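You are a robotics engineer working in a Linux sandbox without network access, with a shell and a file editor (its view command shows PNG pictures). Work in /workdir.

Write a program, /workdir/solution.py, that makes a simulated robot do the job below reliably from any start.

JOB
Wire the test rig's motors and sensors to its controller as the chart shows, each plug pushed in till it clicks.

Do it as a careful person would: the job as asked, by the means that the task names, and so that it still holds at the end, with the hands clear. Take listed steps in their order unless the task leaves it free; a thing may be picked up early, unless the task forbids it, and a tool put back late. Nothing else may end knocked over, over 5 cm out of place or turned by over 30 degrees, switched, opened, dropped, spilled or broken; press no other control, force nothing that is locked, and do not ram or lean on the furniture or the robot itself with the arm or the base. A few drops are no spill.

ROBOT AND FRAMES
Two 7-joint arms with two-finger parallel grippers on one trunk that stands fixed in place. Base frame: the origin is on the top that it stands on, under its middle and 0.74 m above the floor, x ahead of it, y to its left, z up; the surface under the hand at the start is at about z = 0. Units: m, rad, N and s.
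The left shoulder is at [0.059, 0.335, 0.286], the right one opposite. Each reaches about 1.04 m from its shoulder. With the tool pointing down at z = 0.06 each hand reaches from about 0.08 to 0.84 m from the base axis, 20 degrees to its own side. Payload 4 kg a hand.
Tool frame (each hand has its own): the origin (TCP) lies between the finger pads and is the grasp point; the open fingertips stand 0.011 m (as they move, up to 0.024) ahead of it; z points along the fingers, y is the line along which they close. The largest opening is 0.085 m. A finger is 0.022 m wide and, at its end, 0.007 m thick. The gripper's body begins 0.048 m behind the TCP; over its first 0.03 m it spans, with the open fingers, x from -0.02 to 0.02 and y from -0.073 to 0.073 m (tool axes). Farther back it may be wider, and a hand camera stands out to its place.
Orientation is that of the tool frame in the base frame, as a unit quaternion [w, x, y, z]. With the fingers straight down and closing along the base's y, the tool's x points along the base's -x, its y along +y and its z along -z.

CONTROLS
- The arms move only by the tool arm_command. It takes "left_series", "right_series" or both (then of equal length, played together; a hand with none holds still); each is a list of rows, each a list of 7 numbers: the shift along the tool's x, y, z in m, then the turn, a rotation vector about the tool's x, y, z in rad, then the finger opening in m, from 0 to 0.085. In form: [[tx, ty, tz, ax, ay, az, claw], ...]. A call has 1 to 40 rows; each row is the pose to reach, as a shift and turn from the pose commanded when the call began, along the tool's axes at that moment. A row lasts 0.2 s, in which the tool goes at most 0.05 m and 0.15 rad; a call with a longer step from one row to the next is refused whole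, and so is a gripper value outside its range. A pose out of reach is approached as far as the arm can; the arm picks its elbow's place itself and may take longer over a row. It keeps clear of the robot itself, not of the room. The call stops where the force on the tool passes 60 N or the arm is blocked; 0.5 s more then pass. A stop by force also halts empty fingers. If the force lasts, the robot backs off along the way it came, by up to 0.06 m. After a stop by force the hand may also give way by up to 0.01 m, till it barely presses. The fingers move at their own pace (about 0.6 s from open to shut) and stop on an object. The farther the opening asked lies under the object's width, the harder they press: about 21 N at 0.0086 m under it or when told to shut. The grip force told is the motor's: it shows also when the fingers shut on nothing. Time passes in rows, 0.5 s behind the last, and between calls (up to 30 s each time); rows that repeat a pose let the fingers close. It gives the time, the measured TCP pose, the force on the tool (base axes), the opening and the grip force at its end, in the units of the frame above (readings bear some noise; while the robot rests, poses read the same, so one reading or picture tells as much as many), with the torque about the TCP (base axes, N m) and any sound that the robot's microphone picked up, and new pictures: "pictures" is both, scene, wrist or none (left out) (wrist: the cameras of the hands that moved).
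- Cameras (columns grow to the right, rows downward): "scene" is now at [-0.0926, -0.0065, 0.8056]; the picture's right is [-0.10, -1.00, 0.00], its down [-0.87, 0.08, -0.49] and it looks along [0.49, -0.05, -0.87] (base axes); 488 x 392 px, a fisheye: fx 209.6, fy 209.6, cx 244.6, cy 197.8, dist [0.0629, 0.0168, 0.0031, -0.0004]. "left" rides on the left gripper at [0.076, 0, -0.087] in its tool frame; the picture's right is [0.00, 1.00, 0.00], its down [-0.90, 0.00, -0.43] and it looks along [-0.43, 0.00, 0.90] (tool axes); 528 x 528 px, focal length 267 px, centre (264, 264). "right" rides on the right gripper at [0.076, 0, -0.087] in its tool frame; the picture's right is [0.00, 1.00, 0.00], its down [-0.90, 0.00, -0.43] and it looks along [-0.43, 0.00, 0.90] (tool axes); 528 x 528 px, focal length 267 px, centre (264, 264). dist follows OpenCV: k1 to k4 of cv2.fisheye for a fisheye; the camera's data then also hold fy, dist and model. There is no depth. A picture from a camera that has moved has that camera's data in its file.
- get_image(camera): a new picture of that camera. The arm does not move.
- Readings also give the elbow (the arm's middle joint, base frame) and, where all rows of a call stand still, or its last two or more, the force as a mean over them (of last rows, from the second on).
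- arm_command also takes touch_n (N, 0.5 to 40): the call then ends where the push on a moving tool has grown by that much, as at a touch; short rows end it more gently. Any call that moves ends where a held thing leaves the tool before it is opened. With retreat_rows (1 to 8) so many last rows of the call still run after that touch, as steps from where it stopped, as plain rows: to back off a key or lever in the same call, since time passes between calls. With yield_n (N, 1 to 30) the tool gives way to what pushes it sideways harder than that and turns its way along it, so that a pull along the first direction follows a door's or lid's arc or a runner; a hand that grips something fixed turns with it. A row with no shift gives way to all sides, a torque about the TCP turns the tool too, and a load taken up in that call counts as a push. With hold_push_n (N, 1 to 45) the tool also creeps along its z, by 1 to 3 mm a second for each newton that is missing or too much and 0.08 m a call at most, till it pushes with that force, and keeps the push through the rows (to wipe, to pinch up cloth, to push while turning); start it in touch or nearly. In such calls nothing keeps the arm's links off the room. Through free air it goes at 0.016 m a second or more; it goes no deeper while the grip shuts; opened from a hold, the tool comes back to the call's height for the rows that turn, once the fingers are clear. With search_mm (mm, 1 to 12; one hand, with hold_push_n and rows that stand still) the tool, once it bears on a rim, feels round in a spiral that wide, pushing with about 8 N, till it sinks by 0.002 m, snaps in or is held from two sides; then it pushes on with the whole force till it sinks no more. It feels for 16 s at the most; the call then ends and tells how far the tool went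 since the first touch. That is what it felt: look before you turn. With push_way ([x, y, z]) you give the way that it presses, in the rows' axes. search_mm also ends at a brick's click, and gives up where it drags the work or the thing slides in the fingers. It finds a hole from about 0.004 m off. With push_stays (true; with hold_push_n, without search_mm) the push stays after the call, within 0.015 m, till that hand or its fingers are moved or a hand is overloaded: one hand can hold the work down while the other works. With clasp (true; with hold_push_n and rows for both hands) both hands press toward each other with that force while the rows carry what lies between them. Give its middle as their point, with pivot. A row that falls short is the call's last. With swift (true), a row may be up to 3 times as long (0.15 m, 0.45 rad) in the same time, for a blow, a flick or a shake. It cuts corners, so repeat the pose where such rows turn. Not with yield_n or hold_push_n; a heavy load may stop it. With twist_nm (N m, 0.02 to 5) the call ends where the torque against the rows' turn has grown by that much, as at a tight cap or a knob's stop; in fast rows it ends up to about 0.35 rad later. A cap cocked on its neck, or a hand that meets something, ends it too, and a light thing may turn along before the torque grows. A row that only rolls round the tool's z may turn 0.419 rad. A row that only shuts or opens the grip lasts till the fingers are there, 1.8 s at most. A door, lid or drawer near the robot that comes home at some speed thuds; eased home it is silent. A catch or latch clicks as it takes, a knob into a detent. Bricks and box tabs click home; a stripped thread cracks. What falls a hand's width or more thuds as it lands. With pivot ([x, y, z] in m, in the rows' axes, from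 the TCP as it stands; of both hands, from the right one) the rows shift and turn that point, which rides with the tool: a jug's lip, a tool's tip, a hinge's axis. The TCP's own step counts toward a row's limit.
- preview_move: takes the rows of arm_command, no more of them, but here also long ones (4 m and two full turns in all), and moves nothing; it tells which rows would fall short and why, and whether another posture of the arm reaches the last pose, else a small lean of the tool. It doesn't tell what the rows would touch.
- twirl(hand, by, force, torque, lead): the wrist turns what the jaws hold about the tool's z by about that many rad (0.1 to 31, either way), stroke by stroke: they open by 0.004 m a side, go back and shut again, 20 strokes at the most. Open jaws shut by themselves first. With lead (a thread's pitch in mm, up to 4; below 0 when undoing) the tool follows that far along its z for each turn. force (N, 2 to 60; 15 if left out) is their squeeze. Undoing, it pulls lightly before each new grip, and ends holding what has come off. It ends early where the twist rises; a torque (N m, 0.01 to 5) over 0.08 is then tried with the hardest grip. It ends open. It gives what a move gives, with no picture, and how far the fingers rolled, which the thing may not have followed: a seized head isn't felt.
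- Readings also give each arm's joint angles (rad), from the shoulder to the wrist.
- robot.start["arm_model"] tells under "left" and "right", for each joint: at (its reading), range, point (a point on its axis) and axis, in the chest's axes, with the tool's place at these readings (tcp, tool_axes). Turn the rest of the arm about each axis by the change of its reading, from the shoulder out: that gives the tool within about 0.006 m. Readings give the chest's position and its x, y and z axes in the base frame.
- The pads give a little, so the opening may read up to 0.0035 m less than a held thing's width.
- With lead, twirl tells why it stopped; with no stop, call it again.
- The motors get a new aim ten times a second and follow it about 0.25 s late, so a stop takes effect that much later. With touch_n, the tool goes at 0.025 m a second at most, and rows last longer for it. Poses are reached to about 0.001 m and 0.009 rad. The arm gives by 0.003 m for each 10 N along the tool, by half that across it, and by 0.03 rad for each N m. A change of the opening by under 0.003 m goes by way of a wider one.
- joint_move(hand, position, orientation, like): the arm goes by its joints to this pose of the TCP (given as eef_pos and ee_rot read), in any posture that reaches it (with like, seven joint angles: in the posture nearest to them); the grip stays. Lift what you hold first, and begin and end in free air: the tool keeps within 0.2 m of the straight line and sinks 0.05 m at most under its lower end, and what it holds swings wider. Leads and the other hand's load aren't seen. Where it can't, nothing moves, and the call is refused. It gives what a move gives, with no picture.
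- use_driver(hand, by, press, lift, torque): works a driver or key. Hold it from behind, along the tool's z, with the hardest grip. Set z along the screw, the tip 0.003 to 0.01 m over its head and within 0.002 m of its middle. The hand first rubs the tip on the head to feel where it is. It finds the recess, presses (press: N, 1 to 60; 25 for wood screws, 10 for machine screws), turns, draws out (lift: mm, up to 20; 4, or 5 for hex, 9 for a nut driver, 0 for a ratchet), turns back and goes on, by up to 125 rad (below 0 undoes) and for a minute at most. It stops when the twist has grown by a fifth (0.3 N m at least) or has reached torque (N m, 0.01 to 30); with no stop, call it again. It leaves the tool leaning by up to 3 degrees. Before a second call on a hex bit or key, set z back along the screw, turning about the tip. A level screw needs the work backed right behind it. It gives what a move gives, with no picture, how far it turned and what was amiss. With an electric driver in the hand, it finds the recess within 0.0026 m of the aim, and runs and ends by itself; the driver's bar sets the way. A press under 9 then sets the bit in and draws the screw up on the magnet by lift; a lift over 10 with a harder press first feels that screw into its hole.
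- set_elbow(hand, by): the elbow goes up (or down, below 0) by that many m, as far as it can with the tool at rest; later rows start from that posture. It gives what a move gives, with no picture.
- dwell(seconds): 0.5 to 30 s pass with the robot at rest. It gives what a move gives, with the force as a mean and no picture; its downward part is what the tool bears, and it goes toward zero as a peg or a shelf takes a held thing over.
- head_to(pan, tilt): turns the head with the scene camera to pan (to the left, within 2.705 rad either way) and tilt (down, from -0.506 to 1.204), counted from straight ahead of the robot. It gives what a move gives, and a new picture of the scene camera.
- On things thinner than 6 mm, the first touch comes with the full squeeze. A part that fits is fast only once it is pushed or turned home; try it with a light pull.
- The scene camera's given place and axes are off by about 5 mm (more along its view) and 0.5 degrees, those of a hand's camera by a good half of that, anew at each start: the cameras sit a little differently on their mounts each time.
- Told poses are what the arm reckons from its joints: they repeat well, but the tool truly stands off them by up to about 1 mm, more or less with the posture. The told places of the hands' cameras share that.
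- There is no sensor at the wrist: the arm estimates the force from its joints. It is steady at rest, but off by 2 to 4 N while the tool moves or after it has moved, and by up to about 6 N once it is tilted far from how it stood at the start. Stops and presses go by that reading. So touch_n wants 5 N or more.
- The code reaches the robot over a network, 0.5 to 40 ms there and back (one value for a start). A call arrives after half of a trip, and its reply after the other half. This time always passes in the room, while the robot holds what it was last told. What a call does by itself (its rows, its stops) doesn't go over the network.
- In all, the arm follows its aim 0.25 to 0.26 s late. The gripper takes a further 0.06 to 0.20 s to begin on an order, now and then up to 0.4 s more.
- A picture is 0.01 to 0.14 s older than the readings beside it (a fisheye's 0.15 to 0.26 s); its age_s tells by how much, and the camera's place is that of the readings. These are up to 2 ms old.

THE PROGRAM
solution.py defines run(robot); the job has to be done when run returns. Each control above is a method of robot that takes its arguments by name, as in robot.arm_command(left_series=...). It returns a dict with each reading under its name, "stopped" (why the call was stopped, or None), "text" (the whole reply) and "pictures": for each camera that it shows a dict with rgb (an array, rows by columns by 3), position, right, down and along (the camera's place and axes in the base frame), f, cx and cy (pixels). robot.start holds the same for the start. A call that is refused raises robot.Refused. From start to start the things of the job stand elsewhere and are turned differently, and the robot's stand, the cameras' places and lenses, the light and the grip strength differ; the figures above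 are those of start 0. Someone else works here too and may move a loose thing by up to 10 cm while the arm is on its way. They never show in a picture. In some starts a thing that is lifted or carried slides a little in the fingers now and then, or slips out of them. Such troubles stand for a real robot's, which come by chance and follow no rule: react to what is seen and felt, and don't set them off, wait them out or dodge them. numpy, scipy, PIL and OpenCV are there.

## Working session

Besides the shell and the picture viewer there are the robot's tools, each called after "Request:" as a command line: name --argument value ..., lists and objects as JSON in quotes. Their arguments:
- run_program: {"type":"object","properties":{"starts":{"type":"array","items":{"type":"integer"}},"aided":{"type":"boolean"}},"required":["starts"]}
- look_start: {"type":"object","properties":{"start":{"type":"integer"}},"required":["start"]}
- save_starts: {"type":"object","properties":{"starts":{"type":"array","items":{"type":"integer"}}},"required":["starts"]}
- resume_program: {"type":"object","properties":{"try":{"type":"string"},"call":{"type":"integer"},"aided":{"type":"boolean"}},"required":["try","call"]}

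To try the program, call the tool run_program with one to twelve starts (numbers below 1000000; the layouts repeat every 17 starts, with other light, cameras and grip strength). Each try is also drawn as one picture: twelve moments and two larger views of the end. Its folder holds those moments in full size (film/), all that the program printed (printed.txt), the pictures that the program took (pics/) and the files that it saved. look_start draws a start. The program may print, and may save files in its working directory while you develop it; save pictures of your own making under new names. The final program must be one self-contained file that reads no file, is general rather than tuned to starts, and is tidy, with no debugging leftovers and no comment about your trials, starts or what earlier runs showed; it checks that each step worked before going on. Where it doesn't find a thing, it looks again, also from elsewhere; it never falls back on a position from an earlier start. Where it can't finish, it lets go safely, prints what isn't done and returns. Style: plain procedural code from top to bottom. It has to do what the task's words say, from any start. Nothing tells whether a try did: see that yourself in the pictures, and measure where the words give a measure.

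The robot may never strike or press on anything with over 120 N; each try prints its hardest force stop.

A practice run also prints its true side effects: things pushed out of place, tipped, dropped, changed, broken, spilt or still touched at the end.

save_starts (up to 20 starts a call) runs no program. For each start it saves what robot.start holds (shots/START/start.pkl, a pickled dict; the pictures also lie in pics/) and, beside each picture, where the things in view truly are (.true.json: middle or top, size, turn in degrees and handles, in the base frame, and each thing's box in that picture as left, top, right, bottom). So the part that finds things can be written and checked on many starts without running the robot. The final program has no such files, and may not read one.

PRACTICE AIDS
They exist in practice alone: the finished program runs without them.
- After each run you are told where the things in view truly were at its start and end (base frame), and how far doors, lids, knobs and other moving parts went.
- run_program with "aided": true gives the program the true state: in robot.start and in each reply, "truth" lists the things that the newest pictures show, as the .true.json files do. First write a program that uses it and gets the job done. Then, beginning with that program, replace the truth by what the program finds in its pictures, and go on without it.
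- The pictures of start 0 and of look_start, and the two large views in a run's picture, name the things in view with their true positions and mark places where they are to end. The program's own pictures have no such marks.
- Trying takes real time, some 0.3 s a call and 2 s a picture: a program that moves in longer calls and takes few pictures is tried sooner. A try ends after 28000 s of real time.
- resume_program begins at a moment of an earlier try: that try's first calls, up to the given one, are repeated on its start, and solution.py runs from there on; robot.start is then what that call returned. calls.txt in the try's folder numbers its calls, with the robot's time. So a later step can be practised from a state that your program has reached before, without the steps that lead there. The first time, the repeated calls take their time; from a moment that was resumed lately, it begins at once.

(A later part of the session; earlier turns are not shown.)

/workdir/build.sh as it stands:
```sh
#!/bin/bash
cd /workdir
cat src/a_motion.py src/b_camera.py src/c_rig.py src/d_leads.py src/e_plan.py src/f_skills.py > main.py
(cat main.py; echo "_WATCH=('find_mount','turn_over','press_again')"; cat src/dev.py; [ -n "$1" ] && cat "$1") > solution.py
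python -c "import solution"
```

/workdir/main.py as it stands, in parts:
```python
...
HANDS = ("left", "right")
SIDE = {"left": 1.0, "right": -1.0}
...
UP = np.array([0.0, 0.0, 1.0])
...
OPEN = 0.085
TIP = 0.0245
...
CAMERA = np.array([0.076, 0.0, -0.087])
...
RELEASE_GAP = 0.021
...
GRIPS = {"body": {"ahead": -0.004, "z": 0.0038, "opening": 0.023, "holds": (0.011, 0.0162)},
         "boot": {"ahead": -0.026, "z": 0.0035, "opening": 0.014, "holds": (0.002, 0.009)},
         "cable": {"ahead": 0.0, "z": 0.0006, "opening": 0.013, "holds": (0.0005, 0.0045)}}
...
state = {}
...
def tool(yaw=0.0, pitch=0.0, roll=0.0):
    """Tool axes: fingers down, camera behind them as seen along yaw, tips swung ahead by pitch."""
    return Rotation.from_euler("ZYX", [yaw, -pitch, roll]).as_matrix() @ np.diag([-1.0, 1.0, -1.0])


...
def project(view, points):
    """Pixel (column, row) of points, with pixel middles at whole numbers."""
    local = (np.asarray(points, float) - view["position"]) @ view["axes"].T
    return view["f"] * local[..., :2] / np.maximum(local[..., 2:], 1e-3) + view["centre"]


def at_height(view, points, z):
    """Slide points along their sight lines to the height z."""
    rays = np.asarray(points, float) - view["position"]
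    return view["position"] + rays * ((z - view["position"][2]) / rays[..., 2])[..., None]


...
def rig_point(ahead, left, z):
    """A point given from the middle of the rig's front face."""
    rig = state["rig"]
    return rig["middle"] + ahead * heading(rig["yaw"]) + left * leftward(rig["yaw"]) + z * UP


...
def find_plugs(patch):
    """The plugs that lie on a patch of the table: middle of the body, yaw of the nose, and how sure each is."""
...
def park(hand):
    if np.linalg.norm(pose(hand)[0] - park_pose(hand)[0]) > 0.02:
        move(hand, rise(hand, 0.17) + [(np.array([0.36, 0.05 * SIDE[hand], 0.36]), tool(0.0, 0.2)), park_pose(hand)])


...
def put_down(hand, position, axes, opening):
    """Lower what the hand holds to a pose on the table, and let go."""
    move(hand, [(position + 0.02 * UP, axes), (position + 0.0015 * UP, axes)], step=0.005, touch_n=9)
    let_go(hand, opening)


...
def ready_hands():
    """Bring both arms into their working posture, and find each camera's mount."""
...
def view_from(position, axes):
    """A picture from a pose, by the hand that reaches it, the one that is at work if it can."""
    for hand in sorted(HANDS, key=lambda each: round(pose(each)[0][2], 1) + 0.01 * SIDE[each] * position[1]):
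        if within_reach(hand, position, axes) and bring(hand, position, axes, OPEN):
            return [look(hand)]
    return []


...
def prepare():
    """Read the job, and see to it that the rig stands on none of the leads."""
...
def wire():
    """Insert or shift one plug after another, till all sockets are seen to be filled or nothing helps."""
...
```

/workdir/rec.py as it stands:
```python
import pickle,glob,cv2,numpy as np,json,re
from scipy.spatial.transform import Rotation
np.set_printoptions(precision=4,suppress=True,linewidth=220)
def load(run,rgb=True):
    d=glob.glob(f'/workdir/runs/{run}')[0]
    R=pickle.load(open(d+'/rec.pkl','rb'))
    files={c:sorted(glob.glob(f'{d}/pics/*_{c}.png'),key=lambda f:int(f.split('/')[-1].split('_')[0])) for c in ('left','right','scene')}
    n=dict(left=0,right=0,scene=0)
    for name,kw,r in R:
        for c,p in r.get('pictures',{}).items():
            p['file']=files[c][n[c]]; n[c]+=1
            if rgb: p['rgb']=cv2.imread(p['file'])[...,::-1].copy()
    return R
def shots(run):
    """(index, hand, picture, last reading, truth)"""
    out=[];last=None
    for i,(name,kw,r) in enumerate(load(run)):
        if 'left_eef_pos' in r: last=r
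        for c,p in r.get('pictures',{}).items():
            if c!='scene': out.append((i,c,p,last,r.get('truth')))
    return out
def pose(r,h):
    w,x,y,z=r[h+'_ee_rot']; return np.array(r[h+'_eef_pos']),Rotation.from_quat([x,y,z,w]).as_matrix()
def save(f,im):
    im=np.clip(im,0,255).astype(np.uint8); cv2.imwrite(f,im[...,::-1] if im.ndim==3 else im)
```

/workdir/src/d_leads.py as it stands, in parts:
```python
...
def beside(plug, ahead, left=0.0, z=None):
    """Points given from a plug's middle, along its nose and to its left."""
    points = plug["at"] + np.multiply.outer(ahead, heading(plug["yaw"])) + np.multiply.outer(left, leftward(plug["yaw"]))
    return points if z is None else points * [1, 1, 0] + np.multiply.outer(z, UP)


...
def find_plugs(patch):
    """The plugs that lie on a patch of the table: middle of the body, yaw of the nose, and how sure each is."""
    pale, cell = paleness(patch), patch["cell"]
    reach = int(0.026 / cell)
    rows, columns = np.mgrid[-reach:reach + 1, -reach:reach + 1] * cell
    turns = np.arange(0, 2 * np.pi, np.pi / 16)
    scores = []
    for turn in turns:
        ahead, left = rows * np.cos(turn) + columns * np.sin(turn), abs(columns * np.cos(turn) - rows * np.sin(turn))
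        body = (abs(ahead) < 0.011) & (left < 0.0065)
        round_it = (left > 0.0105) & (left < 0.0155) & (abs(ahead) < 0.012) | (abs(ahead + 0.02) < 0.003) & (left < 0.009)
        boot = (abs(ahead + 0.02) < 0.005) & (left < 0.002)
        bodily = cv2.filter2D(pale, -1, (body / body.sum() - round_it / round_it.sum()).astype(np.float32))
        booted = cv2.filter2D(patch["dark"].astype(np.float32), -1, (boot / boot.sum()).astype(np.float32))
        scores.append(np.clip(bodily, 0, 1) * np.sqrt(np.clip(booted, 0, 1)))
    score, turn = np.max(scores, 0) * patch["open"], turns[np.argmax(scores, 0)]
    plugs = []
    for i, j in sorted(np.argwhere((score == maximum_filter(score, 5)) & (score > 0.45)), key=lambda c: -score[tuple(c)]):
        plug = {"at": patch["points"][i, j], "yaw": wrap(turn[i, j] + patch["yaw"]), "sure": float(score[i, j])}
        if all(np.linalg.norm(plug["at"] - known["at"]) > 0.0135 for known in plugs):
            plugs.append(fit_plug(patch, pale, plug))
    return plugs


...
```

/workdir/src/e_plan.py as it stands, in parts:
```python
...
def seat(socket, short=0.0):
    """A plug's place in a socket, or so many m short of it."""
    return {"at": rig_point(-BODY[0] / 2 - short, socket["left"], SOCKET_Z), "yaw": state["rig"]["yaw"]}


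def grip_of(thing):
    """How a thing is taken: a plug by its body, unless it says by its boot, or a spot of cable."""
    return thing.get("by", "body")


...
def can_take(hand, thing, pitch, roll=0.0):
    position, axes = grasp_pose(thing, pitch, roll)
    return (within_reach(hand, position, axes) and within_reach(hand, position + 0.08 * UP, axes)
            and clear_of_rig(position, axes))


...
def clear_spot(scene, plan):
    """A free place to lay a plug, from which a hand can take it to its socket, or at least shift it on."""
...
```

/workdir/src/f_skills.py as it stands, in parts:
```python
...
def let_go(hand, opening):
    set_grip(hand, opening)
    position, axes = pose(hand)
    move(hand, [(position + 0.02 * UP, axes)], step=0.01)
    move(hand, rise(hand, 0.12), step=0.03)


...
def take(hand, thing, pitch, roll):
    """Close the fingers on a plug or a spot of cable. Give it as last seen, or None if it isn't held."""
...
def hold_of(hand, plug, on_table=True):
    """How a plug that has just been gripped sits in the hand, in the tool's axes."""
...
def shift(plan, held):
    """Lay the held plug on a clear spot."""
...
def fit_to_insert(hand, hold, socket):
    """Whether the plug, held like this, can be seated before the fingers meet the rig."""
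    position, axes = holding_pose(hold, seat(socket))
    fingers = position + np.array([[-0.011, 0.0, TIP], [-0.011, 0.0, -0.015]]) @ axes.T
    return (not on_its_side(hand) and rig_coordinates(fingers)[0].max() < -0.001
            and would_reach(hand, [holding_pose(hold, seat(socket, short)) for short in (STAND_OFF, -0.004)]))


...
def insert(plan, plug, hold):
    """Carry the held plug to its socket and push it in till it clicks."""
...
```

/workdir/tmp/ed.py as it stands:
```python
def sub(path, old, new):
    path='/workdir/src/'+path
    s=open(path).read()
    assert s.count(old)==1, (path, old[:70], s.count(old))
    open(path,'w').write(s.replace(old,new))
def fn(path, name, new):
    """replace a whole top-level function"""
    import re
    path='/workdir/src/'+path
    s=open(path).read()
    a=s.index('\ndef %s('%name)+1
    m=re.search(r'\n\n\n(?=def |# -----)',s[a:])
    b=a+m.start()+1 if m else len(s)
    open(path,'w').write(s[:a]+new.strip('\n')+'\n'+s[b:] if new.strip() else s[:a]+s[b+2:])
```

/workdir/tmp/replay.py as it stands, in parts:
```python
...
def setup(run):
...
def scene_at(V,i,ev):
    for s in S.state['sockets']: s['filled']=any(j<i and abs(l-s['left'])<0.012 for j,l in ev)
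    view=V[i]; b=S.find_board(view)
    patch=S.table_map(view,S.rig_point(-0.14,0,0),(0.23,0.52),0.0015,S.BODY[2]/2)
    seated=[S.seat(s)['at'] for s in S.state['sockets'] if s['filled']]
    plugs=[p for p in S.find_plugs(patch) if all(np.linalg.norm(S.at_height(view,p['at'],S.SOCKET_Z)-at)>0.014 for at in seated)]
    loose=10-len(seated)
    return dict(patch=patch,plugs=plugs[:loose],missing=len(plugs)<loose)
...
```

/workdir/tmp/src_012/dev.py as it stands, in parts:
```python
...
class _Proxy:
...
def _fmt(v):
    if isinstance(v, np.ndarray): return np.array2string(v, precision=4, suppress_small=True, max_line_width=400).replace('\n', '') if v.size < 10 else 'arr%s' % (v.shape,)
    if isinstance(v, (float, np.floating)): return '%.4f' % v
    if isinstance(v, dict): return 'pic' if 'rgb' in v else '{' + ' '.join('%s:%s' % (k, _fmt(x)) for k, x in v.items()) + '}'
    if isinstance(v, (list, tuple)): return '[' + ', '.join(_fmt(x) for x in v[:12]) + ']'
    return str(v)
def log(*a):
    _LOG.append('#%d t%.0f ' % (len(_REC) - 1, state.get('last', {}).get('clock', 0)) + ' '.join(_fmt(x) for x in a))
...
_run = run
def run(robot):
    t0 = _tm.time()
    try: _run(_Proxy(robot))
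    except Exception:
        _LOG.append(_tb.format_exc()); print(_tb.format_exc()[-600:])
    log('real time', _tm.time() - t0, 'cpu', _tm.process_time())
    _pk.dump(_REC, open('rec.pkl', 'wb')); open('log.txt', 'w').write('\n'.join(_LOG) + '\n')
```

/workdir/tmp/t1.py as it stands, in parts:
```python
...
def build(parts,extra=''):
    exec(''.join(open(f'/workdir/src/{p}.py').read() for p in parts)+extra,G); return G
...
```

```bash
cd /workdir && python - <<'E'
from rec import *
for run,h,idx in (('015_start4','right',(328,344,381,396,411,526)),('015_start7','left',(306,320,338,354,373))):
    R=load(run,False)
    for i0 in idx:
        o=[]
        for i in range(i0,i0+9):
            n,kw,r=R[i]
            if n=='get_image':
                last=[x[2] for x in R[:i] if 'left_eef_pos' in x[2]][-1]; p,ax=pose(last,h); tip=p+0.0245*ax[:,2]
                T=[t for t in r.get('truth',[]) if t['name']=='lead plug']
                t=min(T,key=lambda t:np.linalg.norm(np.array(t['centre'])[:2]-tip[:2]))
                o.append('#%d %s tilt %s yaw %s %s gap %.4f'%(i,t['centre'],t['tilt'],t['yaw'],t['foot_top_z'],last[h+'_finger_gap']))
        print(run,' | '.join(o))
E
python tmp/pics.py 015_start4 1.3 4 326 330:130,150,400,480 334:130,150,400,480 348:130,150,400,480 352:130,150,400,480 379 383:130,150,400,480 387:130,150,400,480; cat tmp/pics.py
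```

```text
015_start4 #330 [0.16, 0.311, 0.008] tilt 80 yaw 59.0 [-0.002, 0.019] gap 0.0228 | #334 [0.159, 0.31, 0.008] tilt 80 yaw 60.0 [-0.002, 0.019] gap 0.0148
015_start4 #346 [0.2, 0.332, 0.009] tilt 75 yaw 41.0 [-0.003, 0.022] gap 0.0232 | #352 [0.199, 0.331, 0.01] tilt 75 yaw 41.0 [-0.003, 0.022] gap 0.0152
015_start4 #383 [0.205, 0.349, 0.01] tilt 73 yaw 42.0 [-0.003, 0.023] gap 0.0228 | #387 [0.202, 0.348, 0.01] tilt 74 yaw 37.0 [-0.003, 0.023] gap 0.0152
015_start4 #398 [0.245, 0.381, 0.01] tilt 74 yaw 20.0 [-0.003, 0.023] gap 0.0228 | #402 [0.243, 0.382, 0.01] tilt 75 yaw 14.0 [-0.003, 0.023] gap 0.0152
015_start4 #413 [0.224, 0.343, 0.011] tilt 70 yaw 29.0 [-0.003, 0.025] gap 0.0228 | #418 [0.222, 0.342, 0.011] tilt 71 yaw 25.0 [-0.003, 0.025] gap 0.0152
015_start4 #528 [0.21, 0.419, 0.007] tilt 90 yaw 6.0 [0.0, 0.013] gap 0.0228 | #534 [0.21, 0.419, 0.007] tilt 90 yaw 6.0 [0.0, 0.013] gap 0.0152
015_start7 #308 [0.147, -0.275, 0.007] tilt 87 yaw 159.0 [-0.001, 0.015] gap 0.0232
015_start7 #322 [0.224, -0.319, 0.008] tilt 79 yaw 180.0 [-0.002, 0.019] gap 0.0232 | #328 [0.222, -0.319, 0.008] tilt 79 yaw 179.0 [-0.002, 0.019] gap 0.0152
015_start7 #340 [0.226, -0.363, 0.007] tilt 86 yaw -178.0 [-0.001, 0.015] gap 0.0232 | #344 [0.226, -0.363, 0.007] tilt 87 yaw -178.0 [-0.001, 0.015] gap 0.0152
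015_start7 #356 [0.242, -0.318, 0.008] tilt 80 yaw -165.0 [-0.002, 0.018] gap 0.0229
015_start7 #375 [0.243, -0.407, 0.007] tilt 90 yaw -169.0 [0.0, 0.013] gap 0.0236 | #379 [0.243, -0.407, 0.007] tilt 90 yaw -168.0 [0.0, 0.013] gap 0.0152
[0, 3, 7, 8, 11, 13, 15, 17, 20, 23, 26, 28, 32, 39, 44, 56, 60, 74, 77, 79, 82, 93, 96, 108, 111, 122, 126, 131, 136, 145, 149, 162, 165, 172, 177, 189, 193, 198, 203, 214, 217, 221, 226, 238, 242, 248, 253, 265, 269, 273, 278, 287, 291, 296, 301, 310, 313, 327, 330, 334, 343, 346, 352, 360, 363, 366, 369, 380, 383, 387, 395, 398, 402, 410, 413, 418, 426, 429, 433, 441, 444, 450, 458, 461, 465, 474, 477, 484, 493, 496, 500, 509, 512, 516, 525, 528, 534, 539, 551, 555, 559, 564, 576, 579, 582]
# pics.py RUN scale cols i[:x0,y0,x1,y1] ... : pictures by record index (upright)
import sys; sys.path.insert(0,'/workdir')
from rec import *
run=sys.argv[1]; sc=float(sys.argv[2]); cols=int(sys.argv[3]); R=load(run,False); ims=[]
have=[i for i,(n,kw,r) in enumerate(R) if any(c!='scene' for c in r.get('pictures',{}))]
for a in sys.argv[4:]:
    i,*box=a.split(':'); i=min(have,key=lambda j:abs(j-int(i)))
    p=[p for c,p in R[i][2]['pictures'].items() if c!='scene'][0]
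    im=cv2.imread(p['file'])[::-1,::-1]
    if box: x0,y0,x1,y1=map(int,box[0].split(',')); im=im[y0:y1,x0:x1]
    im=cv2.resize(np.ascontiguousarray(im),None,fx=sc,fy=sc,interpolation=cv2.INTER_CUBIC)
    im=(255*(im/255.)**0.8).astype(np.uint8)
    cv2.putText(im,'#%d'%i,(3,14),0,0.5,(0,0,255),1); ims.append(im)
H=max(i.shape[0] for i in ims); W=max(i.shape[1] for i in ims)
ims=[cv2.copyMakeBorder(i,0,H-i.shape[0],0,W-i.shape[1],0) for i in ims]
while len(ims)%cols: ims.append(ims[0]*0)
cv2.imwrite('/workdir/tmp/g.png',np.vstack([np.hstack(ims[i:i+cols]) for i in range(0,len(ims),cols)]))
print(have)
```

```bash
cd /workdir && sed -i 's/^print(have)//' tmp/pics.py && python tmp/pics.py 015_start4 1.0 3 310:0,150,528,480 327:0,150,528,480 380:0,150,528,480 330:0,150,528,480 383:0,150,528,480 413:0,150,528,480
```

```text
(no output)
```

View /workdir/tmp/g.png

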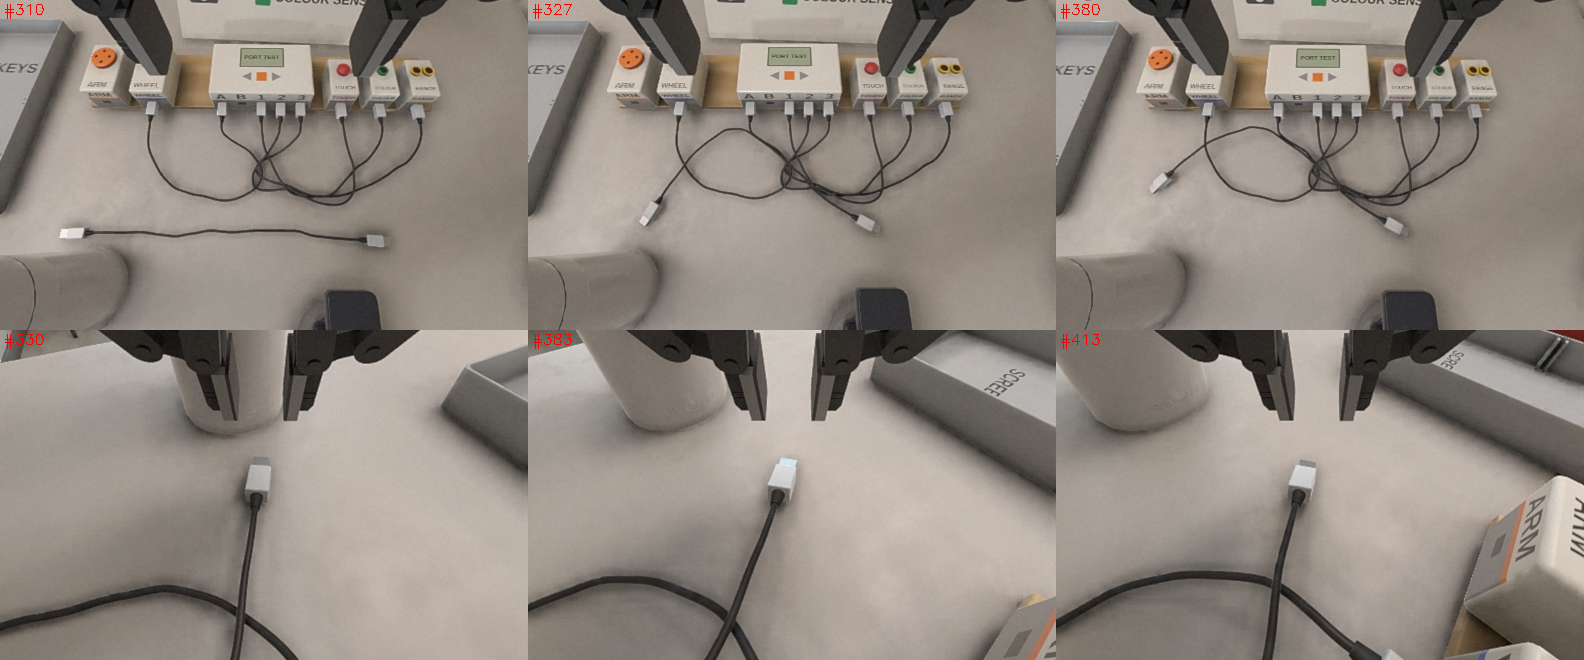

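```bash
cd /workdir && cat > tmp/e6.py <<'E'
import sys; sys.path.insert(0,'/workdir/tmp')
from ed import *
fn('f_skills.py','carry_out','''
def carry_out(scene, plan, first_grip=True):
    """Take the plan's plug and insert or shift it. Give the step that failed, or None."""
    hand = plan["hand"]
    held = take(hand, plan["held"], plan["pitch"], plan["roll"])
    if held is None:
        return grip_of(plan["held"])
    if plan["action"] == "insert":
        hold = hold_of(hand, held)
        if fit_to_insert(hand, hold, plan["socket"]):
            return None if insert(plan, held, hold) else "insert"
        droop = np.arctan2(hold["nose"][2], -hold["nose"][0]) - plan["pitch"]
        log("unfit hold", droop)
        if first_grip and droop > 0.05 and can_take(hand, held, plan["pitch"] - droop, plan["roll"]):
            let_go(hand, GRIPS["body"]["opening"])
            return carry_out(scene, dict(plan, pitch=plan["pitch"] - droop), False)
        plan.update(action="shift", spot=clear_spot(scene, plan)[1])
        if plan["spot"] is None:
            let_go(hand, GRIPS["body"]["opening"])
            return "body"
    return None if shift(plan, held) else "shift"
''')
E
python tmp/e6.py && ./build.sh && cd tmp && cat > t16.py <<'E'
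from replay import *
run=sys.argv[1]; V,ov,ev=setup(run); ims=[]
for i in ov:
    sc=scene_at(V,i,ev); view=V[i]
    seated=[S.seat(s)['at'] for s in S.state['sockets'] if s['filled']]
    plugs=[p for p in S.find_plugs(sc['patch']) if all(np.linalg.norm(S.at_height(view,p['at'],S.SOCKET_Z)-at)>0.014 for at in seated)]
    T=np.array([t['centre'][:2] for t in view['truth'] if t['name']=='lead plug'])
    bad=[p for p in plugs if np.linalg.norm(T-p['at'][:2],axis=1).min()>0.02]
    good=[p['sure'] for p in plugs if not any(p is b for b in bad)]
    print(i,len(plugs),10-len(seated),'min good %.2f'%min(good,default=1),[(S._fmt(p['at'][:2]),round(p['sure'],2)) for p in bad])
    if bad and len(ims)<4:
        im=view['rgb'].copy()
        for p in bad: cv2.circle(im,tuple(int(x) for x in S.project(view,p['at'])),10,(255,0,0),1)
        ims.append(im[::-1,::-1][150:])
if ims: save('g.png',np.hstack(ims[:3]))
E
python t16.py 015_start15; python t16.py 015_start7 | grep '('; python t16.py 015_start15 >/dev/null; grep -n 'out of reach' ../runs/015_start7/log.txt | cut -c1-330
```

```text
26 11 10 min good 0.45 []
28 11 10 min good 0.45 []
55 10 9 min good 0.48 []
77 10 8 min good 0.50 []
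99 8 7 min good 0.48 []
106 9 7 min good 0.48 []
118 9 7 min good 0.49 []
134 9 7 min good 0.50 []
155 7 6 min good 0.94 [('[0.2335 0.2306]', 0.47)]
182 6 5 min good 0.67 []
189 6 5 min good 0.62 []
203 5 5 min good 0.95 []
230 4 4 min good 0.95 []
252 3 3 min good 0.94 []
259 3 3 min good 0.94 []
272 3 3 min good 0.97 []
278 3 3 min good 0.96 []
284 3 3 min good 0.93 []
298 3 3 min good 0.98 []
321 2 2 min good 0.98 []
346 1 1 min good 1.00 []
13:#40 arm_command stopped=None | left hand out of reach, approached as far as the arm can: row 3 (row 3: the arm would meet the other arm; short by 0.004 m and 0.0 rad)
```

View /workdir/tmp/g.png

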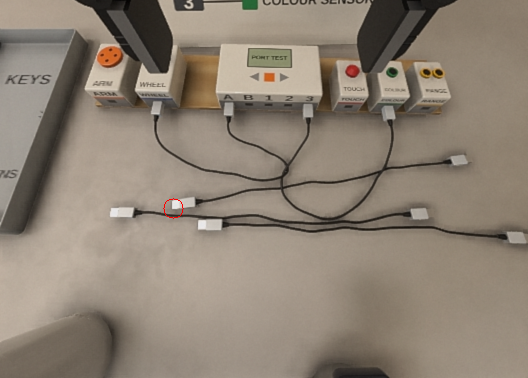

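```bash
cd /workdir && cat > tmp/e7.py <<'E'
import sys; sys.path.insert(0,'/workdir/tmp')
from ed import *
sub('d_leads.py','''        if all(np.linalg.norm(plug["at"] - known["at"]) > 0.0135 for known in plugs):''','''        if all(np.linalg.norm(plug["at"] - beside(known, np.array([0.0, 0.012])), axis=1).min() > 0.0135 for known in plugs):''')
E
python tmp/e7.py && ./build.sh && cd tmp && cat > t17.py <<'E'
from replay import *
import glob
for d in sorted(glob.glob('/workdir/runs/015_start*'))+['/012_start10','/012_start13','/012_start6']:
    run=d.split('/')[-1]
    try: V,ov,ev=setup(run); S.state['sockets'][9]
    except Exception: print(run,'skip'); continue
    o=[];g=[]
    for i in ov:
        sc=scene_at(V,i,ev); view=V[i]
        seated=[S.seat(s)['at'] for s in S.state['sockets'] if s['filled']]
        plugs=[p for p in S.find_plugs(sc['patch']) if all(np.linalg.norm(S.at_height(view,p['at'],S.SOCKET_Z)-at)>0.014 for at in seated)]
        n=10-len(seated); g+=[p['sure'] for p in plugs[:n]]
        if len(plugs)!=n: o.append('#%d %d/%d %s'%(i,len(plugs),n,[round(p['sure'],2) for p in plugs[-2:]]))
    print(run,np.sort(g)[:3].round(2),' '.join(o))
E
python t17.py; sed -n 5,22p ../runs/015_start7/log.txt | cut -c1-250
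```

```text
015_start0 [0.77 0.91 0.93] 
015_start10 [0.7  0.71 0.71] 
015_start11 [0.69 0.8  0.84] 
015_start12 [0.61 0.78 0.92] 
015_start14 [0.93 0.93 0.93] 
015_start15 [0.8  0.8  0.81] 
015_start2 [0.75 0.77 0.84] 
015_start4 [0.73 0.75 0.75] 
015_start7 [0.71 0.89 0.91] 
015_start8 skip
012_start10 [0.7  0.7  0.71] 
012_start13 [0.51 0.61 0.65] #190 2/3 [0.94, 0.85] #207 2/3 [0.95, 0.94] #420 1/2 [0.92] #445 0/1 []
012_start6 [0.46 0.48 0.58] #369 2/1 [0.96, 0.94] #386 2/1 [0.97, 0.94] #410 1/0 [0.96] #424 1/0 [0.85] #441 1/0 [0.95]
#27 t64 board [-1.1939 -0.1179] 0.9127
#27 t64 survey 10 of 10
#29 t66 board [-1.195 -0.119] 0.3127
#29 t66 survey 10 of 10
#30 t66 no reach shift left {at:[ 0.2906 -0.3691  0.0065] yaw:-1.6008 sure:0.9547} 0.0000 0.3300 left hand would fall short: row 1, 2, 3, 4, 5, 6 (row 1: the arm would meet the other arm; short by 0.066 m and 0.314 rad; another posture of the arm rea
#31 t66 PLAN shift left {at:[ 0.2906 -0.3691  0.0065] yaw:-1.6008 sure:0.9547} p 0.1800 r 0.3300 socket -0.1984 cost 0.4049 True {at:[ 0.2456 -0.3691  0.0065] yaw:-2.3346}
#33 t76 close look {at:[ 0.289  -0.3673  0.0065] yaw:-1.5708 sure:0.9782} 0.0536
#39 t82 gap 0.0164 tips 0.0074
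#40 arm_command stopped=None | left hand out of reach, approached as far as the arm can: row 3 (row 3: the arm would meet the other arm; short by 0.004 m and 0.0 rad)
#40 t84 carry stopped [ 0.268  -0.3531  0.0464] 0.0164 [-1.8 -1.2 -0.4]
#48 t94 board [-1.1934 -0.1174] 1.2195
#48 t94 survey 10 of 10
#49 t94 no reach insert left {at:[ 0.2897 -0.3691  0.0065] yaw:-1.5408 sure:0.9140} 0.0000 0.3300 left hand would fall short: row 1, 2, 3, 4, 5 (row 1: the arm would meet the other arm; short by 0.075 m and 0.332 rad; another posture of the arm reach
#51 t103 PLAN shift right {at:[0.2939 0.0704 0.0065] yaw:1.5558 sure:0.9685} p 0.0000 r -0.3300 socket 0.1870 cost 0.6056 True {at:[0.2489 0.1304 0.0065] yaw:1.7666}
#53 t107 close look {at:[0.2939 0.072  0.0065] yaw:1.5708 sure:0.9909} 0.0000
#57 t112 gap 0.0164 tips 0.0059
#65 t127 board [-1.1928 -0.1168] 1.5386
#65 t127 survey 10 of 10
```

```bash
cd /workdir && grep -c 'close look None' runs/01[0-5]_start*/log.txt | grep -v ':0'; grep -l 'mouth None' runs/01[0-5]_start*/log.txt; grep -c 'left the tool' runs/01[0-5]_start*/log.txt | grep -v ':0'; python - <<'E'
from rec import *
import glob
# rig or untouched things moving between consecutive truths
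for d in sorted(glob.glob('/workdir/runs/01[0-5]_start*')):
    R=pickle.load(open(d+'/rec.pkl','rb')); prev=None; o=[]
    for i,(n,kw,r) in enumerate(R):
        for t in r.get('truth') or []:
            if t['name']=='test rig':
                c=np.array(t['centre'][:2])
                if prev is not None and np.linalg.norm(c-prev)>0.006: o.append('#%d %s'%(i,(c-prev).round(3)))
                prev=c
    if o: print(d[-12:],o)
E
```

```text
runs/012_start6/log.txt:1
runs/011_start11/log.txt:2
runs/011_start2/log.txt:1
runs/011_start4/log.txt:1
runs/012_start8/log.txt:1
s/010_start2 ['#63 [-0.026  0.004]', '#64 [-0.009  0.   ]']
s/011_start2 ['#34 [0.019 0.004]']
/012_start12 ['#31 [ 0.012 -0.001]']
s/015_start2 ['#32 [0.018 0.004]']
```

```bash
cd /workdir && cat > tmp/e8.py <<'E'
import sys; sys.path.insert(0,'/workdir/tmp')
from ed import *
fn('f_skills.py','run','''
def clear_hands():
    """Set down whatever a hand still holds, and park both hands."""
    for hand in HANDS:
        if state["grip"][hand] == 0.0:
            position, axes = pose(hand)
            put_down(hand, position * [1, 1, 0] + (TIP + GRIPS["body"]["z"]) * UP, axes, RELEASE_GAP)
        park(hand)


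def report():
    if not state["pairs"]:
        print("Not done: the rig's sockets and the chart could not be read.")
    for number, pair in enumerate(state["pairs"], 1):
        if not all(socket["filled"] for socket in pair):
            print(f"Not done: the lead for row {number} of the chart is not plugged in at both ends.")


def run(robot):
    chest = np.array(robot.start["chest position"], float)
    state.clear()
    state.update(robot=robot, last=robot.start, grip={hand: OPEN for hand in HANDS}, mount={hand: CAMERA for hand in HANDS},
                 shoulder={hand: chest + [0.06, 0.333 * SIDE[hand], 0.0] for hand in HANDS},
                 sockets=[], pairs=[], failures=[], doubts=0, stuck=0, popped=False)
    try:
        ready_hands()
        if prepare():
            wire()
    except robot.Refused as refusal:
        print("Stopped, as the robot refused a call:", refusal)
    clear_hands()
    report()
''')
E
python tmp/e8.py && cat > build.sh <<'E'
#!/bin/bash
# main.py = final form (no log lines); solution.py = with logs + recording harness. "./build.sh final" installs main.py.
cd /workdir
cat src/a_motion.py src/b_camera.py src/c_rig.py src/d_leads.py src/e_plan.py src/f_skills.py > tmp/full.py
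grep -v '^ *log(' tmp/full.py > main.py
python -c "import main"
if [ "$1" = final ]; then cp main.py solution.py; else
(cat tmp/full.py; echo "_WATCH=('find_mount','turn_over','press_again')"; cat src/dev.py; [ -n "$1" ] && cat "$1") > solution.py
fi
python -c "import solution"
E
python - <<'E'
s=open('/workdir/src/dev.py').read()
s=s.replace("    try: _run(_Proxy(robot))\n","    try:\n        _p = _Proxy(robot); _run(_p)\n        if state['pairs']: view_from(rig_point(-0.13, 0, 0.35), tool()); clear_hands()\n")
open('/workdir/src/dev.py','w').write(s)
E
./build.sh && python -m pyflakes main.py 2>&1 | head
```

```text
python3.13: No module named pyflakes
```

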